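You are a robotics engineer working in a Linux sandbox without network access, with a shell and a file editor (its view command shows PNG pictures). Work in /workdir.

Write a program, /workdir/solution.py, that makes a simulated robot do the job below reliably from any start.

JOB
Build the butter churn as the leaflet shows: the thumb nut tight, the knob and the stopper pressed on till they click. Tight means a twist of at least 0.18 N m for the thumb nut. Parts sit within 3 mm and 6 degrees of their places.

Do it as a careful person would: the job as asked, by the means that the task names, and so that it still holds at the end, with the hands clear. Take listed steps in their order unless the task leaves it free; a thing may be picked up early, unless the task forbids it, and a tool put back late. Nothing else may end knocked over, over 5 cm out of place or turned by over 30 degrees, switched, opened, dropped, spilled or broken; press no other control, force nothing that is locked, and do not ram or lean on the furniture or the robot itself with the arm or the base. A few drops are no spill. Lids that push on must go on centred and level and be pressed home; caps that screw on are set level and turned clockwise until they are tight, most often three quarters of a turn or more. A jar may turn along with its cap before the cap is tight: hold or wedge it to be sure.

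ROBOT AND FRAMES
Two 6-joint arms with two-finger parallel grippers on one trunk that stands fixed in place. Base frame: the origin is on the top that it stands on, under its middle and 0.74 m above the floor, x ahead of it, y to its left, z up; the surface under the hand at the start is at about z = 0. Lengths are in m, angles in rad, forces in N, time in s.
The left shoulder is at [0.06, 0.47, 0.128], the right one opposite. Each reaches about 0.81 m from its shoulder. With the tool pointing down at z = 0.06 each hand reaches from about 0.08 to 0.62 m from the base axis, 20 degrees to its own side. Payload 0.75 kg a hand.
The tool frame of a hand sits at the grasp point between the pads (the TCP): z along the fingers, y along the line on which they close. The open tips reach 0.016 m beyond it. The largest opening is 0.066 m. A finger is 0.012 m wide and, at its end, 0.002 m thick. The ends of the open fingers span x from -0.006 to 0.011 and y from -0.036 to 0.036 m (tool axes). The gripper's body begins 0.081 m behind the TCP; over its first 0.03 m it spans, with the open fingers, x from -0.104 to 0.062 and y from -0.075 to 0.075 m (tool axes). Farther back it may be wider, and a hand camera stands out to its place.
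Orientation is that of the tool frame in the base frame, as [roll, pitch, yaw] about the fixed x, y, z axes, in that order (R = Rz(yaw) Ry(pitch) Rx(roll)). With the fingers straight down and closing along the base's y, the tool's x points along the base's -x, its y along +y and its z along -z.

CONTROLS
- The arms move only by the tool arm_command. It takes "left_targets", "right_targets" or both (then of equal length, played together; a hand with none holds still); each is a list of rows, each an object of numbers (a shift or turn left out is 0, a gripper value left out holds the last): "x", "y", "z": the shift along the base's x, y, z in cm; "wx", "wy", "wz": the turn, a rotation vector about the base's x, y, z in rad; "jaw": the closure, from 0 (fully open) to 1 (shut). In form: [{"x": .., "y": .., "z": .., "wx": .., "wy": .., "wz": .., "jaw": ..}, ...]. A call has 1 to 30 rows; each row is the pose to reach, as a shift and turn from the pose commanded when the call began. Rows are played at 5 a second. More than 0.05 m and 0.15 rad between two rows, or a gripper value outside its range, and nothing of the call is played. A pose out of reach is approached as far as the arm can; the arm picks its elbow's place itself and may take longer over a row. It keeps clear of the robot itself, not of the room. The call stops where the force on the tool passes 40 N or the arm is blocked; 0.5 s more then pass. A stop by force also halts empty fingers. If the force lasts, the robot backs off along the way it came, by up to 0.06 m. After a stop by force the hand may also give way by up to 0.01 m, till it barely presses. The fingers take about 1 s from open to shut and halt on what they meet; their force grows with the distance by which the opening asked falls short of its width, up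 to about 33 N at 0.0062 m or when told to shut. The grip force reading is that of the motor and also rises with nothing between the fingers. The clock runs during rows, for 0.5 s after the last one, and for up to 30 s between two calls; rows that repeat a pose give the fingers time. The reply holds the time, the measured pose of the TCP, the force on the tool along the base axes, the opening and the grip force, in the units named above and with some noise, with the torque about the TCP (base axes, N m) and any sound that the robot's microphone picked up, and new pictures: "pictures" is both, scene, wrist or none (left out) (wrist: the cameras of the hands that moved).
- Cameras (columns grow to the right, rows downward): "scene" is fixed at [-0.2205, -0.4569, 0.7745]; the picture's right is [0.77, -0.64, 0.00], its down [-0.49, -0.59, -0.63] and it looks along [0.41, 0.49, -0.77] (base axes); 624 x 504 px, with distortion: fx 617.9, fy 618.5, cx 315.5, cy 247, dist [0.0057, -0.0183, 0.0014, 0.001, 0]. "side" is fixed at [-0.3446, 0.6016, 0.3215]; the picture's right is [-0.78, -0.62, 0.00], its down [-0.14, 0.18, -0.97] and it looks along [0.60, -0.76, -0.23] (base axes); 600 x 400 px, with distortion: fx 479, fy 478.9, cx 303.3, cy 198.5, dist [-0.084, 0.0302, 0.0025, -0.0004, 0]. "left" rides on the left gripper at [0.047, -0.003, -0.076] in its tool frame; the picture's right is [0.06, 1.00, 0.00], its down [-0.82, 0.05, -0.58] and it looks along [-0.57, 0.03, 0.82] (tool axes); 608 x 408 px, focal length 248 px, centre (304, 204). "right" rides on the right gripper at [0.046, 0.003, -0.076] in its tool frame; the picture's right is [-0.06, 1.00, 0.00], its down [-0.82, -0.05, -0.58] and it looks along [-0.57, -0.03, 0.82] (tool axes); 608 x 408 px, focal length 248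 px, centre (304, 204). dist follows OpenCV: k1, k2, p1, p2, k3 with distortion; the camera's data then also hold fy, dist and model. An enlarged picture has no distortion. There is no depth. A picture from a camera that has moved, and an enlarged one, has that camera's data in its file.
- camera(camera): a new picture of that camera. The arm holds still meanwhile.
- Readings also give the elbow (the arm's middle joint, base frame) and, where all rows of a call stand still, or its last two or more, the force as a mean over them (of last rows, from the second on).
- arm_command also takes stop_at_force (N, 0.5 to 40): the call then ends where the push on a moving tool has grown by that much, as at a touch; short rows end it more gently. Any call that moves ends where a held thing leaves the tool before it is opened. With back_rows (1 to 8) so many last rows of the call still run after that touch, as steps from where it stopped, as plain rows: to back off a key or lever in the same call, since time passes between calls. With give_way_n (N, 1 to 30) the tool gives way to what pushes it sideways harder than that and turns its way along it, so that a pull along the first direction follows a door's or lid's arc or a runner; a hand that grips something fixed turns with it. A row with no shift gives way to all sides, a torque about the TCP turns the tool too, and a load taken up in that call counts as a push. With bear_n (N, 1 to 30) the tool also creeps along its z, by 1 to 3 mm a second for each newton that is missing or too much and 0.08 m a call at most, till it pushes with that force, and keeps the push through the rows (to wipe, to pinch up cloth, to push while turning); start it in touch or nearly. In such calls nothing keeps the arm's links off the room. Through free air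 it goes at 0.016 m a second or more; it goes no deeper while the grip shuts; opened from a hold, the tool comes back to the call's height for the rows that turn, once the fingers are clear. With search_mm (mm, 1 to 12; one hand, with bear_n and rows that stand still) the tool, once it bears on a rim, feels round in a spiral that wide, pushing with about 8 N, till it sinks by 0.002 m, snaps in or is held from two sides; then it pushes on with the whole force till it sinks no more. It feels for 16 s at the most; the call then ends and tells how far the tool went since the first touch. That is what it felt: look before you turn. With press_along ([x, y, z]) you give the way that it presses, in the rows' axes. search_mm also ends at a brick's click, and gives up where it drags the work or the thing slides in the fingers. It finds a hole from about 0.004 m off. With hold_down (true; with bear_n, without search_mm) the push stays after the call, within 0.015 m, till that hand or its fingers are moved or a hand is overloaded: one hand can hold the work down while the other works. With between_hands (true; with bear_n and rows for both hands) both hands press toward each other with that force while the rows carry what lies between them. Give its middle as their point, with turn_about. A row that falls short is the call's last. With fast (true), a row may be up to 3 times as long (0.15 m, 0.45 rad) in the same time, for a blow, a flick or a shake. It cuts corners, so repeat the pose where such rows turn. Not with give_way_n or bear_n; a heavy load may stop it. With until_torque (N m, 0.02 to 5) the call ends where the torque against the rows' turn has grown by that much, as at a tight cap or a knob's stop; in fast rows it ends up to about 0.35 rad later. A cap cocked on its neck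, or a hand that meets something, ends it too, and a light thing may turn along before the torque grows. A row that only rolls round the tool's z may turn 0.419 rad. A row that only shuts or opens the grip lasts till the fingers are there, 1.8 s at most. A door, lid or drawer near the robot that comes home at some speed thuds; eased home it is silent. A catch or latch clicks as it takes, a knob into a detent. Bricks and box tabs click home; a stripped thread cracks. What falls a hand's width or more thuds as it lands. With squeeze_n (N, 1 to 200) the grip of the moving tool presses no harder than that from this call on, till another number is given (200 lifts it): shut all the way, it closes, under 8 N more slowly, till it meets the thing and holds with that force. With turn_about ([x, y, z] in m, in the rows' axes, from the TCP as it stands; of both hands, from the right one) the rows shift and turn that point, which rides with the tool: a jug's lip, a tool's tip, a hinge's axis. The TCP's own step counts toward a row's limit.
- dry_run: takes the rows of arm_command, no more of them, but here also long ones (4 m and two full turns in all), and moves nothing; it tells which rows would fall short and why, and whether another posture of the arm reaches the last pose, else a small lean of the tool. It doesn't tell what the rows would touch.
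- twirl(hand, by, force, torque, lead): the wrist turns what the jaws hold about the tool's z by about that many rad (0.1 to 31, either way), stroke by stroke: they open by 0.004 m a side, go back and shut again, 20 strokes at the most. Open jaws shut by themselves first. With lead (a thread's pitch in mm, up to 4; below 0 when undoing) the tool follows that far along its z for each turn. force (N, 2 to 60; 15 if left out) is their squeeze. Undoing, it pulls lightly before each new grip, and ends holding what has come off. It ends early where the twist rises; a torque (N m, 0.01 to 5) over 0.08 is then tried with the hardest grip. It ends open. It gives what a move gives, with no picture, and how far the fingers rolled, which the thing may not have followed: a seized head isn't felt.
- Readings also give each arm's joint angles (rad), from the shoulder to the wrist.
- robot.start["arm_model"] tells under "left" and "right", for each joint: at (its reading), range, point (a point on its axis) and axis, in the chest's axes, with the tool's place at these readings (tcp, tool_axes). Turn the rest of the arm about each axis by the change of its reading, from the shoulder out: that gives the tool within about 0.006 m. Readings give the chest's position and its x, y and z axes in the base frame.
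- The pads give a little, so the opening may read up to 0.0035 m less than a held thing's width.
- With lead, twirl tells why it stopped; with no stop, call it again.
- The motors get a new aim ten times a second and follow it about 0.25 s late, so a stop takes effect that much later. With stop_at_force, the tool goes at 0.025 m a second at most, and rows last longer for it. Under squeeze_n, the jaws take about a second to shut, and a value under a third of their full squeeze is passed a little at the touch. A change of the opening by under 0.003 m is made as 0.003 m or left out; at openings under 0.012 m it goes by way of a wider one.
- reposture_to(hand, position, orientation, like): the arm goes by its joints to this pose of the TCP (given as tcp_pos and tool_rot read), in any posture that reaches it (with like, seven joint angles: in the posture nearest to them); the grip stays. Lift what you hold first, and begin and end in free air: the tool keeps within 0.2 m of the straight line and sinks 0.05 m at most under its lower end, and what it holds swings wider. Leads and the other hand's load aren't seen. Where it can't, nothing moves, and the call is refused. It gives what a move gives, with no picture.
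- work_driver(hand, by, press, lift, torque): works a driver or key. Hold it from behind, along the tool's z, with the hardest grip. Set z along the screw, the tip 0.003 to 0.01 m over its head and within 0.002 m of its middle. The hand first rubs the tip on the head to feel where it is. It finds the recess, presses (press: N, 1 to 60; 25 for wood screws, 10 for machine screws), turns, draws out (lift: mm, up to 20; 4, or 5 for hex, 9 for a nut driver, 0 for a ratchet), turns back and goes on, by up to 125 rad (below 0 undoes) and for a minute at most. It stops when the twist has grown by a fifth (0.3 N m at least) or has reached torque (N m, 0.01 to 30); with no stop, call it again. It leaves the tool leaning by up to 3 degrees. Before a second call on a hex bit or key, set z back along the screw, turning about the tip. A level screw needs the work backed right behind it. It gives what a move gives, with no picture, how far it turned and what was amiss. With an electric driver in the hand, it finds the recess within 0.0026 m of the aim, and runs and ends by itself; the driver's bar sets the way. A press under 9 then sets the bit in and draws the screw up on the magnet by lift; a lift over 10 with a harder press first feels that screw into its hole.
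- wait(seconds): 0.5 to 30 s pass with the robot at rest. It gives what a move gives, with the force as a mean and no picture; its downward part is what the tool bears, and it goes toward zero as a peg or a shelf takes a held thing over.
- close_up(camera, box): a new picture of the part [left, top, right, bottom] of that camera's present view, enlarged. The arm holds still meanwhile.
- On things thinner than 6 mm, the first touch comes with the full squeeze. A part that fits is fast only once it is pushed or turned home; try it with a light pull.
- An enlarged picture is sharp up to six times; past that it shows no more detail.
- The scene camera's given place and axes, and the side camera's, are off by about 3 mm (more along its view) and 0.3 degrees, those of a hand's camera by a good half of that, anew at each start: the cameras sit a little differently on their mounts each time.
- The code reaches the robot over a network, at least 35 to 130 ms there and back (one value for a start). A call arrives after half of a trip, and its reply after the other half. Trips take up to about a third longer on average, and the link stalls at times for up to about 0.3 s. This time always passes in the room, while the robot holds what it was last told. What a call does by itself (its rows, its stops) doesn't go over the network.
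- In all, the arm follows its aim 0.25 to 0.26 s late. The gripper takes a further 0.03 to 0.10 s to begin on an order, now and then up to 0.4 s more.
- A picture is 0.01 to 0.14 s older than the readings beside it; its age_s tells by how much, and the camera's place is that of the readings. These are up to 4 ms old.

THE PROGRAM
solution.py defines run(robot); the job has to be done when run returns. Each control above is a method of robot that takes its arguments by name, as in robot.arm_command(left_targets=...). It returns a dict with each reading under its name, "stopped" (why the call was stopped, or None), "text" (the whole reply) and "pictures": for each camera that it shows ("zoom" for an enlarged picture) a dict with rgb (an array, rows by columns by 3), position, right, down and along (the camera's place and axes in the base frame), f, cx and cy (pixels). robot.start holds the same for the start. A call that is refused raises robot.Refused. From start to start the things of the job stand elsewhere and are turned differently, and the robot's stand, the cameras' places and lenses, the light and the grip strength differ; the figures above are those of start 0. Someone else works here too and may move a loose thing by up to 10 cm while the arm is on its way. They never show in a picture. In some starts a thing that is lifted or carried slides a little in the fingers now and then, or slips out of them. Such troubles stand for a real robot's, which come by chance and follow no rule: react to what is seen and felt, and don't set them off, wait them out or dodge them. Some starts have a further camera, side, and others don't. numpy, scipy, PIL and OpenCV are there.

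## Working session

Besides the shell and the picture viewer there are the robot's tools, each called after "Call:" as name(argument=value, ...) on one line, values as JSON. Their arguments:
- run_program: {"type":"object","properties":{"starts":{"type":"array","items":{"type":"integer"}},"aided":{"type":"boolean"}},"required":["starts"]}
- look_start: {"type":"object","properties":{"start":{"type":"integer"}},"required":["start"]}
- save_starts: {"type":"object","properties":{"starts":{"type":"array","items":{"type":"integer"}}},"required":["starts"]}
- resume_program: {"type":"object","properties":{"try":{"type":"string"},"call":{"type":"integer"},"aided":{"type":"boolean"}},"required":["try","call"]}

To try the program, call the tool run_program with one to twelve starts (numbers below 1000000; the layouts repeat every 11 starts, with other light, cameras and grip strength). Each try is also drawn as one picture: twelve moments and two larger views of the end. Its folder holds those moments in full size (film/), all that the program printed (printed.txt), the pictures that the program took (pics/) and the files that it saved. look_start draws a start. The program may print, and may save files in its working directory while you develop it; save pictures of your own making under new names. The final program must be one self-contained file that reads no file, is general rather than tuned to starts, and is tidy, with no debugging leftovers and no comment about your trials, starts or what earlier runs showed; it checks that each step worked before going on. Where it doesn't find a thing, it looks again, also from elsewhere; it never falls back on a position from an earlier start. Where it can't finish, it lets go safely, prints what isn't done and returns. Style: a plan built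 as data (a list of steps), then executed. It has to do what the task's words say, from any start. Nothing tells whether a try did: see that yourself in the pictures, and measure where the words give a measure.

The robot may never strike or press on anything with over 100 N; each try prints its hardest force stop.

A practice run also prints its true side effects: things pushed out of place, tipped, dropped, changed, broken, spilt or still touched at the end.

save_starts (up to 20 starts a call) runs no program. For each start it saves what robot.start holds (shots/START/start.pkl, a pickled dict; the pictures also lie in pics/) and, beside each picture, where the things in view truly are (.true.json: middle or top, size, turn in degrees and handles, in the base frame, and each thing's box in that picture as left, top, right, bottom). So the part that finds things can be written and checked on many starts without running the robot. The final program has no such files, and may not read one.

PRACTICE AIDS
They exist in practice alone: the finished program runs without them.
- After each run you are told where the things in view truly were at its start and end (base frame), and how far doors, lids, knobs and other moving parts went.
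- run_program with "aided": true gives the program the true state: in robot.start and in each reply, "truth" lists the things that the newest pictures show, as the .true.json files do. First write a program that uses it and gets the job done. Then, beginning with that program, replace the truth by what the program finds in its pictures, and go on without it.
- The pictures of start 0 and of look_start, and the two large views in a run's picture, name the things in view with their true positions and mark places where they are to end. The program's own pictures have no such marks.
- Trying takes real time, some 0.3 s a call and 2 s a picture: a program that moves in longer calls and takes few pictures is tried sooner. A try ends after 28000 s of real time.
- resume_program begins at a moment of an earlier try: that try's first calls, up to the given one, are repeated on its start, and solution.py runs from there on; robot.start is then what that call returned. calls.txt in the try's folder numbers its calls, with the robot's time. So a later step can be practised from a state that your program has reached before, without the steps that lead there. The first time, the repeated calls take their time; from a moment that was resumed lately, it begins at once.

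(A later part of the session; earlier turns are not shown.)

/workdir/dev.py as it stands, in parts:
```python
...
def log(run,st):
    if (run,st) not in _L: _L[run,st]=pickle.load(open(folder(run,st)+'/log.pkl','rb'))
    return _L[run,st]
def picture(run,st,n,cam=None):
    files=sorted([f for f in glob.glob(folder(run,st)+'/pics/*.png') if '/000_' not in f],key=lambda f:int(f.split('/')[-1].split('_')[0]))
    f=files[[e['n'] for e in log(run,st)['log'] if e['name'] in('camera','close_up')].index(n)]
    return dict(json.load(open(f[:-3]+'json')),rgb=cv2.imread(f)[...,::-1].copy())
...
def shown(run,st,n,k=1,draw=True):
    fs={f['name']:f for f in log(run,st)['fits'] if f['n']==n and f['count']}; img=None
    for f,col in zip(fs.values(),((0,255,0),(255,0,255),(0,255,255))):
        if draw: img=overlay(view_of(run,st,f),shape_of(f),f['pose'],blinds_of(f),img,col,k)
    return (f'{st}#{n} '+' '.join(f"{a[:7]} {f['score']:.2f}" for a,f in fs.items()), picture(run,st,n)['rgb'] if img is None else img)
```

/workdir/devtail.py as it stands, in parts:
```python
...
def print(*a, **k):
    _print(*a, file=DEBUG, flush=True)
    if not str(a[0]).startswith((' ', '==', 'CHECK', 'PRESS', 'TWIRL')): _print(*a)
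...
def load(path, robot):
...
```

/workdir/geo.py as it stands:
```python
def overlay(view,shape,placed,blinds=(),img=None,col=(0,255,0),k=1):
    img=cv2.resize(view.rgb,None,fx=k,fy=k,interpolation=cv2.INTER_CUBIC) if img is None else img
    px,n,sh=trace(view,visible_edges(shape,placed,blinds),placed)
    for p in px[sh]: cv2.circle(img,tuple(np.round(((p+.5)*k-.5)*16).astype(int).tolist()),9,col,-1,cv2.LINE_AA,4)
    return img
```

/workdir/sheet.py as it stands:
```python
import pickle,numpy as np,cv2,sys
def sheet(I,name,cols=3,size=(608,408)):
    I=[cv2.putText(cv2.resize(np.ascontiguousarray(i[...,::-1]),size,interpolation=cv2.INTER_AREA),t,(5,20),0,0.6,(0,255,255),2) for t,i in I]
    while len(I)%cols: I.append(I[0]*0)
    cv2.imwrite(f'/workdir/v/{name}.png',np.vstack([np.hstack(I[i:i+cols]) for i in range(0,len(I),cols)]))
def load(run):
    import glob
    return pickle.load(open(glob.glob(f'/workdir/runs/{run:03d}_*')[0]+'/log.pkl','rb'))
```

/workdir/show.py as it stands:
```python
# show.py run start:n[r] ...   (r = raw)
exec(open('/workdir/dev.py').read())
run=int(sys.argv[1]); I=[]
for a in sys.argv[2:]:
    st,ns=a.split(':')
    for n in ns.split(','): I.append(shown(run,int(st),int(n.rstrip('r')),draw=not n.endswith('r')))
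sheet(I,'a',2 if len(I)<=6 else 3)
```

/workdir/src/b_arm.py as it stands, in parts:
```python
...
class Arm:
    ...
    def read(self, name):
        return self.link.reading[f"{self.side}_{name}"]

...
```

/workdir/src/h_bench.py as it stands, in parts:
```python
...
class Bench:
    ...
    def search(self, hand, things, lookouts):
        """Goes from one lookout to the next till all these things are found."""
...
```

```bash
cd /workdir && ls runs/016_start9/film/ | tail -5; python3 - <<'E'
exec(open('dev.py').read())
import glob
I=[shown(16,9,348,draw=False),shown(16,3,356,draw=False) if any(e['n']==356 and e['name'] in ('camera','close_up') for e in log(16,3)['log']) else shown(16,9,346,draw=False)]
for f in sorted(glob.glob('runs/016_start9/film/*.png'))[-2:]: I.append((f[-20:],cv2.imread(f)[...,::-1].copy()))
sheet(I,'a',2)
for st,a,b in ((9,347,352),(3,355,359)):
  for e in log(16,st)['log']:
    if a<=e['n']<b and 'left_tcp_pos' in e['r']: print(st,e['n'],e['r']['left_tcp_pos'],e['r']['left_tool_rot'],e['r']['left_contact_force'],e['r']['left_wrist_torque'])
E
```

```text
07_188s.png
08_236s.png
09_280s.png
10_350s.png
11_428s.png
9 347 [0.2331, -0.0423, 0.1425] [-3.124, -0.295, -2.302] [0.3, -0.3, 2.8] [0.1, -0.02, 0.01]
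9 349 [0.2333, -0.0436, 0.1399] [-3.099, -0.316, -2.307] [3.4, -1.3, 22.6] [0.44, 0.22, -0.13]
9 350 [0.2335, -0.0441, 0.1397] [-3.091, -0.325, -2.309] [3.3, 2.1, 30.1] [0.6, 0.35, -0.15]
9 351 [0.2335, -0.0442, 0.1397] [-3.08, -0.333, -2.309] [2.2, 1.2, 35.0] [0.74, 0.46, -0.22]
3 355 [0.2444, -0.046, 0.1436] [-3.105, -0.278, -2.166] [-3.1, 8.5, -0.6] [0.01, 0.08, -0.03]
3 357 [0.2445, -0.0476, 0.14] [-3.081, -0.3, -2.171] [1.8, -1.1, 21.3] [0.46, 0.33, -0.11]
3 358 [0.2452, -0.049, 0.1391] [-3.067, -0.312, -2.173] [1.6, 1.9, 28.2] [0.41, 0.46, -0.2]
```

View /workdir/v/a.png

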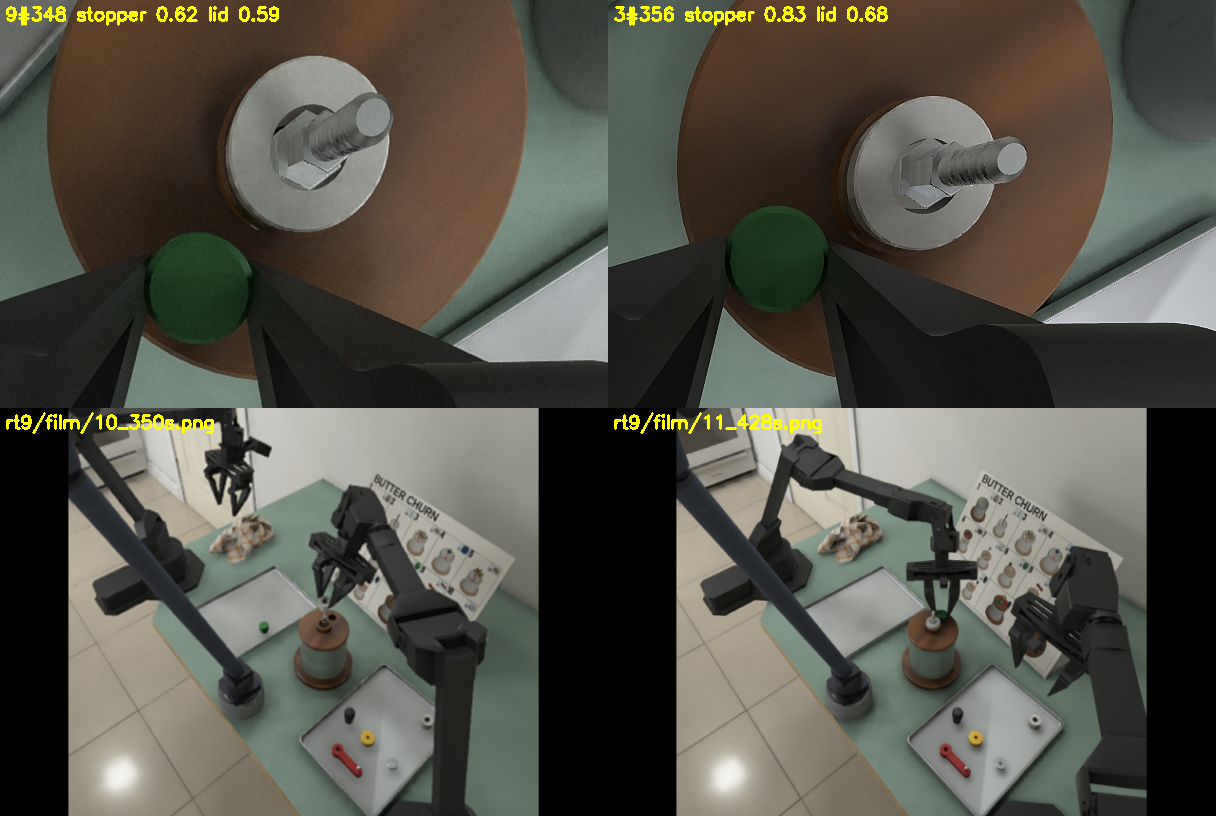

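```bash
cd /workdir && ls -la runs/016_start9/state* | head -3; python3 - <<'E'
exec(open('dev.py').read())
for st in (0,3,9,1,5):
    L=log(16,st)['log']; out={}
    for e in L:
        r=e['r']
        if 'left_joint angles' in r:
            for side in ('left','right'):
                p=r[side+'_tcp_pos']
                if abs(p[1]+0.04)<0.08:
                    k=(e['step'][:7],side[0]); out[k]=max(out.get(k,0),r[side+'_joint angles'][0])
    print(st,{k[0]:v for k,v in out.items() if k[1]=='l'})
for e in log(16,0)['log'][285:]:
    r=e['r']
    if 'left_joint angles' in r and e['name']=='arm_command': print(e['n'],len(e['kw'].get('left_targets',[])),r['left_tcp_pos'],r['left_joint angles'][0],r['left_contact_force'],'REACH' if 'reach' in r['text'] else '')
E
python3 show.py 16 7:20,22,26,39
```

```text
-rw-r--r-- 1 agent agent 12832 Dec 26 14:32 runs/016_start9/state_bush_266.pkl
-rw-r--r-- 1 agent agent 12211 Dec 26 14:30 runs/016_start9/state_lid_213.pkl
-rw-r--r-- 1 agent agent  9933 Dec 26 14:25 runs/016_start9/state_lower_dasher_81.pkl
0 {'': 1.107, 'lower d': 1.192, 'spacer': 1.19, 'upper d': 1.185, 'lid': 1.267}
3 {'lower d': 1.227, 'spacer': 1.223, 'upper d': 1.229, 'lid': 1.227, 'bush': 1.215, 'stopper': 1.154, 'crank': 1.143}
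9 {'lower d': 1.225, 'spacer': 1.223, 'upper d': 1.222, 'lid': 1.232, 'bush': 1.229, 'stopper': 1.148}
1 {'': 1.103, 'lower d': 1.197, 'spacer': 1.196, 'upper d': 1.201, 'lid': 1.239, 'bush': 1.225, 'stopper': 1.1, 'crank': 1.091}
5 {'': 0.979, 'lower d': 1.204, 'spacer': 1.201, 'upper d': 1.171, 'lid': 1.258, 'bush': 1.246, 'stopper': 1.086, 'crank': 1.084}
286 2 [0.2002, -0.0244, 0.2089] 1.251 [-3.4, 10.4, -5.1] 
287 2 [0.1998, -0.0239, 0.215] 1.251 [5.3, -14.1, 3.2] 
289 1 [0.1995, -0.0234, 0.2109] 1.251 [0.4, -0.9, 2.6] 
290 10 [0.1998, -0.0243, 0.2076] 1.253 [0.8, -1.6, -1.4] 
292 5 [0.1997, -0.0225, 0.1801] 1.255 [1.6, -3.1, 3.4] 
293 10 [0.2, -0.0229, 0.1807] 1.255 [-0.9, 2.1, -2.3] 
294 10 [0.2001, -0.0245, 0.1835] 1.255 [-1.2, 2.4, -3.2] 
295 10 [0.1998, -0.0245, 0.1829] 1.255 [2.1, -5.3, 2.1] 
297 1 [0.1991, -0.0248, 0.1805] 1.257 [1.4, -2.4, 3.7] 
298 10 [0.199, -0.0239, 0.1796] 1.257 [-1.0, 1.2, -1.8] 
299 10 [0.1997, -0.025, 0.1801] 1.258 [0.2, -1.2, -0.9] 
300 10 [0.2003, -0.024, 0.1797] 1.257 [2.4, -3.8, 0.4] 
302 10 [0.1998, -0.0243, 0.1792] 1.26 [2.8, -7.4, 2.4] 
304 4 [0.1989, -0.0243, 0.168] 1.262 [0.1, 1.8, 0.1] 
306 4 [0.198, -0.023, 0.1499] 1.26 [2.5, -3.8, 4.1] 
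307 1 [0.1977, -0.0224, 0.1519] 1.26 [0.8, -5.6, -3.9] 
308 10 [0.199, -0.0228, 0.1532] 1.258 [1.1, -1.4, -0.7] 
309 10 [0.1986, -0.0234, 0.1538] 1.258 [0.6, -1.2, -1.4] 
311 10 [0.1991, -0.0243, 0.1531] 1.26 [3.2, -8.2, 2.7] 
312 10 [0.1979, -0.0229, 0.1526] 1.262 [0.0, 5.4, -3.7] 
313 10 [0.1986, -0.0238, 0.1534] 1.262 [-0.8, -0.9, -1.7] 
315 10 [0.1987, -0.0238, 0.1519] 1.264 [2.7, -9.1, 1.8] 
316 10 [0.1977, -0.0231, 0.1517] 1.265 [-1.1, 1.1, -2.0] 
317 10 [0.1979, -0.0241, 0.1522] 1.265 [1.3, -5.3, 0.0] 
319 4 [0.1978, -0.0245, 0.1495] 1.265 [1.1, -3.0, 11.0] 
320 19 [0.1982, -0.0251, 0.1488] 1.264 [-1.0, 2.1, 10.2] 
322 2 [0.198, -0.0242, 0.1553] 1.265 [3.7, -12.9, 0.5] 
323 1 [0.1982, -0.0241, 0.1534] 1.264 [-0.3, -2.7, 2.8] 
324 10 [0.1993, -0.0225, 0.1525] 1.262 [1.1, -3.7, 0.4] 
325 10 [0.1989, -0.0229, 0.1528] 1.264 [-0.1, 3.2, -1.7] 
327 10 [0.1992, -0.0238, 0.1516] 1.264 [2.5, -8.0, 1.8] 
328 10 [0.1982, -0.0227, 0.1509] 1.264 [0.0, -1.1, -1.5] 
329 10 [0.1978, -0.0232, 0.1511] 1.265 [0.8, -3.4, 0.0] 
331 1 [0.1977, -0.0231, 0.153] 1.267 [4.8, -11.3, -0.3] 
332 10 [0.1979, -0.0224, 0.1531] 1.267 [-0.3, -0.8, -2.4] 
333 10 [0.1984, -0.0231, 0.1538] 1.265 [0.2, -0.8, -1.8] 
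335 5 [0.1988, -0.0236, 0.1493] 1.265 [-1.8, 9.3, 6.3] 
336 19 [0.1999, -0.0244, 0.142] 1.265 [1.1, 2.4, 4.4] 
```

```bash
cd /workdir && python3 - <<'E'
exec(open('dev.py').read())
s=pickle.load(open('shots/0/start.pkl','rb'))
print(s['arm_model']['left']['range'])
for st,n in ((0,336),(0,286),(5,270),(1,275)):
  for e in log(16,st)['log'][n-1:n+1]:
    r=e['r']
    if 'left_joint angles' in r: print(e['n'],r['left_tcp_pos'],r['left_joint angles'],r['left_tool_rot'])
E
sed -n '/== lid/,$p' runs/016_start0/debug.txt | cut -c1-120 | sed -n 8,52p | grep -v "pot s[48] 0.00"
```

```text
[[-3.05433, 3.05433], [-1.81514, 1.22173], [0.0, 0.0], [0.03491, 3.10669], [-3.05433, 3.05433], [-1.8326, 2.19911], [-3.05433, 3.05433]]
336 [0.1999, -0.0244, 0.142] [1.265, 0.316, 0.0, 1.48, 0.094, 0.981, 3.007] [3.094, -0.372, -1.353]
286 [0.2002, -0.0244, 0.2089] [1.251, 0.312, 0.0, 1.255, 0.119, 1.244, 2.983] [3.072, -0.342, -1.379]
287 [0.1998, -0.0239, 0.215] [1.251, 0.3, 0.0, 1.255, 0.119, 1.243, 2.983] [3.073, -0.356, -1.379]
270 [0.2095, -0.0261, 0.1487] [1.243, 0.391, 0.0, 1.318, 0.099, 1.173, 2.909] [3.103, -0.272, -1.442]
271 [0.2098, -0.0264, 0.1499] [1.243, 0.391, 0.0, 1.316, 0.098, 1.173, 2.909] [3.105, -0.274, -1.441]
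275 [0.2034, -0.0293, 0.1547] [1.222, 0.346, 0.0, 1.391, 0.204, 1.079, 2.517] [-3.12, -0.377, -1.784]
276 [0.2039, -0.0295, 0.155] [1.222, 0.346, 0.0, 1.389, 0.202, 1.077, 2.519] [-3.119, -0.377, -1.784]
     #270 lid s5 0.54/569 d [-0.1 -0.1 -0.2] err [ 3  0 -2] tilt 0/0.2 yaw 0
   align tol 1.2 miss [-0.  1.] above -0.8 rot [ 0.3 -0.2 -0.1]
     #273 held lid s2 0.57/486 d [-0.3  0.4  0.7] err [ 3  0 -1] tilt 0/0.4 yaw -0
     #273 held lid s6 0.57/486 d [-0.3  0.4  0.7] err [ 3  0 -1] tilt 0/0.5 yaw 0
     #278 pot s25 0.70/184 d [ 0.6 -1.3 -3.6] err [ 6  0 -2] tilt 0/0.9
     #278 pot s2 0.67/191 d [-0.2 -0.5 -0.9] err [ 5  0 -3] tilt 0/1.1
     #279 shaft s8 0.50/394 d [ 1.6 -0.6  0.9] err [ 6  3 -4] tilt 0/1.4 yaw 1
    dip -2.2 -> -1.1 dq [-1 -2 -1  5  8 -1]
    trim [ 0.2 -0.7] -> [ 0.2 -0.7] in 0
     #284 held lid s2 0.61/252 d [ 0.  -0.   0.8] err [ 4  3 -1] tilt 2/2.3 yaw 0
     #284 shaft s4 0.52/275 d [-2.5  2.5  0.2] err [ 4  5 -3] tilt 0/1.3 yaw -3
   align tol 1.5 miss [-1.3  1.9] above 0.1 rot [-2.2  0.7 -0.4]
    dip 5.1 -> 8.0 dq [ 0 11  7  1 -2  0]
    dip -3.1 -> -6.1 dq [  0 -12   1   1  -3   0]
    trim [-0.1 -0.7] -> [-0.1 -0.7] in 0
     #288 held lid s2 0.60/255 d [ 0.  -0.   0.2] err [ 4  3 -1] tilt 0/0.4 yaw 0
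     #288 shaft s4 0.54/259 d [ 0.4 -0.2  0.1] err [ 5  4 -3] tilt 0/0.8 yaw 2
   align tol 1.5 miss [ 1.4 -1.2] above 2.6 rot [ 0.3 -0.3 -0.4]
    dip 2.6 -> 3.5 dq [-1  3  7 -1 -7 -1]
    trim [ 0.7 -1.5] -> [ 0.5 -0.7] in 1
     #291 held lid s2 0.61/255 d [0. 0. 0.] err [ 4  3 -1] tilt 0/0.4 yaw 0
     #291 shaft s4 0.53/256 d [-0.4  0.   0.1] err [ 3  4 -3] tilt 0/0.8 yaw 1
   align tol 1.5 miss [ 1.7 -1.1] above -4.7 rot [ 0.4 -0.2 -0.4]
    trim [ 0.2 -1.7] -> [0.1 0.8] in 3
     #296 held lid s2 0.61/255 d [-0. -0. -0.] err [ 3  3 -1] tilt 1/0.7 yaw 0
     #296 shaft s4 0.56/248 d [-0.1 -0.6  0.1] err [ 3  3 -3] tilt 0/0.6 yaw 1
   align tol 0.7 miss [ 1.3 -0.2] above 6.5 rot [ 0.7  0.2 -0.1]
    dip 2.5 -> 1.8 dq [-1  2  3  1 -8 -3]
    trim [0.7 0.5] -> [-0.7 -0.5] in 3
     #301 held lid s2 0.61/255 d [-0.  0. -0.] err [ 4  2 -1] tilt 1/0.9 yaw -0
     #301 shaft s4 0.63/248 d [0.2 0.1 0. ] err [ 3  3 -3] tilt 0/0.8 yaw 1
   align tol 0.7 miss [ 0.7 -0.9] above 3.4 rot [0.5 0.7 0.2]
    trim [ 0.7 -0.9] -> [-0.1 -0.1] in 1
     #303 held lid s2 0.60/257 d [ 0. -0.  0.] err [ 3  2 -1] tilt 1/1.1 yaw 1
     #303 shaft s4 0.57/251 d [-0.1  0.2  0.2] err [ 4  4 -3] tilt 0/0.6 yaw 3
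   align tol 0.7 miss [ 1.2 -0.4] above 2.8 rot [ 0.7  0.9 -1.4]
    dip 10.8 -> 10.9 dq [-1 18  5  1 -5 -3]
     #305 held lid s2 0.62/254 d [-0.  0. -0.] err [4 2 0] tilt 1/0.7 yaw -0
     #305 shaft s4 0.54/237 d [0.3 0.1 0. ] err [ 4  4 -3] tilt 0/0.6 yaw 3
   GATE lid/shaft passed by 8.4 in 14 calls
    dip -1.7 -> -2.0 dq [ 0 -4 -1  0  5  1]
    trim [ 0.9 -1.4] -> [ 0.  -0.1] in 2
     #310 held lid s2 0.57/487 d [-0.   0.2 -0.8] err [ 4  3 -1] tilt 1/0.4 yaw 0
```

View /workdir/v/a.png

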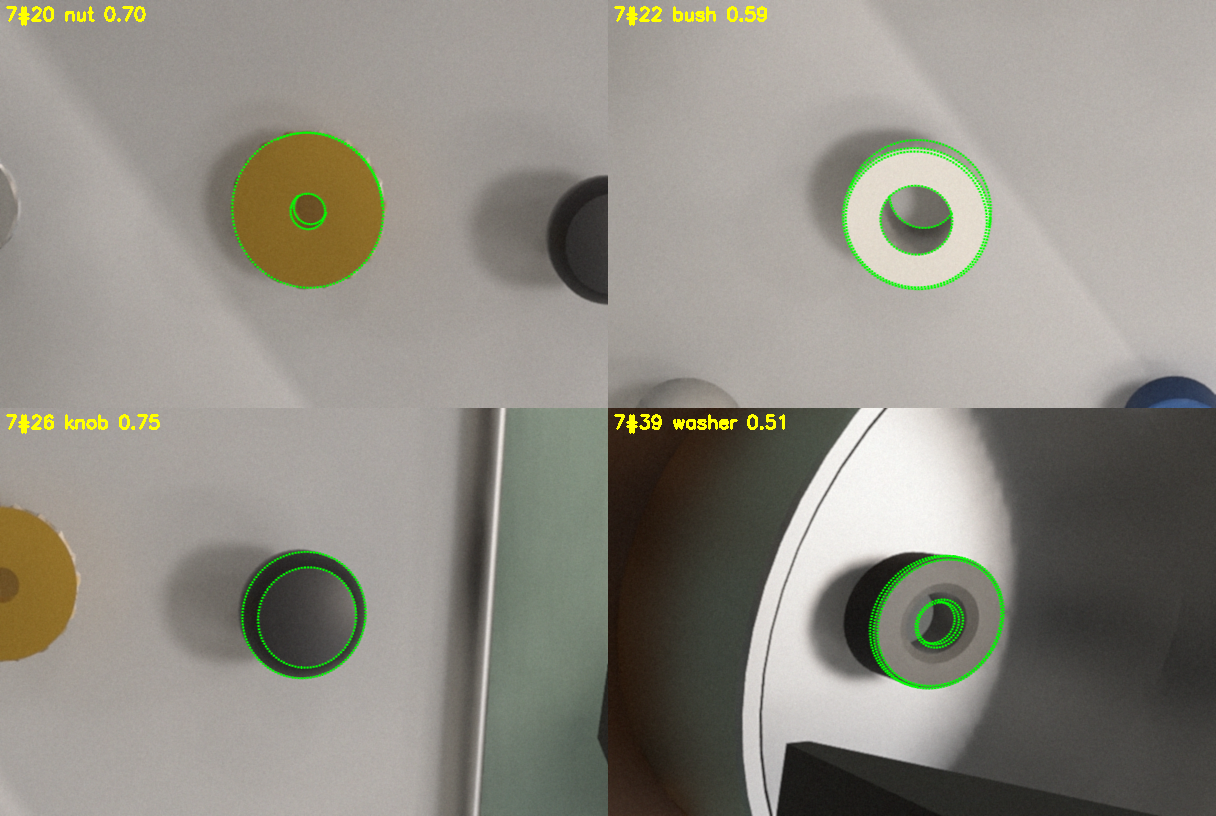

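```bash
cd /workdir && python3 - <<'E'
import re,numpy as np,collections
D=collections.defaultdict(list); T=collections.defaultdict(list)
for st in (0,3,9,1,5):
    step=None; last=None; dd=np.zeros(2)
    for l in open(f'runs/016_start{st}/debug.txt'):
        v=lambda s: np.array([float(x) for x in s.split()])
        if l.startswith('=='): step=l[3:].split(' #')[0]
        m=re.search(r'trim \[(.*?)\] -> \[(.*?)\] in (\d)',l)
        if m: last=v(m[2]); dd=np.zeros(2); held=None; T[step].append(int(m[3]))
        m=re.search(r'#\d+ (held )?([a-z ]+) s\d+ [\d.]+/\d+ d \[(.*?)\]',l)
        if m and last is not None:
            if m[1]: held=v(m[3])[:2]
            else: dd+=v(m[3])[:2]
        m=re.search(r'align tol .* miss \[(.*?)\]',l)
        if m and last is not None:
            D[step].append(v(m[1])-last-dd+(0 if held is None else held)); last=None
for k,d in D.items(): d=np.array(d); print(k,len(d),np.round(d.mean(0),2),np.round(d.std(0),2),np.bincount(T[k]))
E
python3 - <<'E'
exec(open('/workdir/dev.py').read())
ns=[e['n'] for e in log(16,7)['log'] if e['name']=='camera']; print(ns)
sheet([(str(n),picture(16,7,n)['rgb']) for n in ns[2:6]],'a',2)
E
```

```text
shaft 28 [ 0.19 -0.07] [0.4  0.36] [ 5  8  5 10]
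lower dasher 32 [0.   0.01] [0.56 0.44] [10  6  7  9]
spacer 24 [ 0.   -0.16] [0.55 0.31] [10  8  3  3]
upper dasher 30 [-0.1   0.26] [0.57 0.48] [9 8 9 4]
lid 47 [0.19 0.06] [0.94 0.54] [10 14  8 15]
bush 23 [ 0.21 -0.05] [0.27 0.27] [ 5 10  5  3]
stopper 21 [-0.08  0.13] [0.36 0.31] [9 5 3 4]
crank 17 [ 0.41 -0.17] [0.64 0.31] [3 6 5 3]
washer 10 [ 0.23 -0.21] [0.22 0.29] [6 0 2 2]
[5, 13, 19, 33, 38, 43, 46, 49, 52]
```

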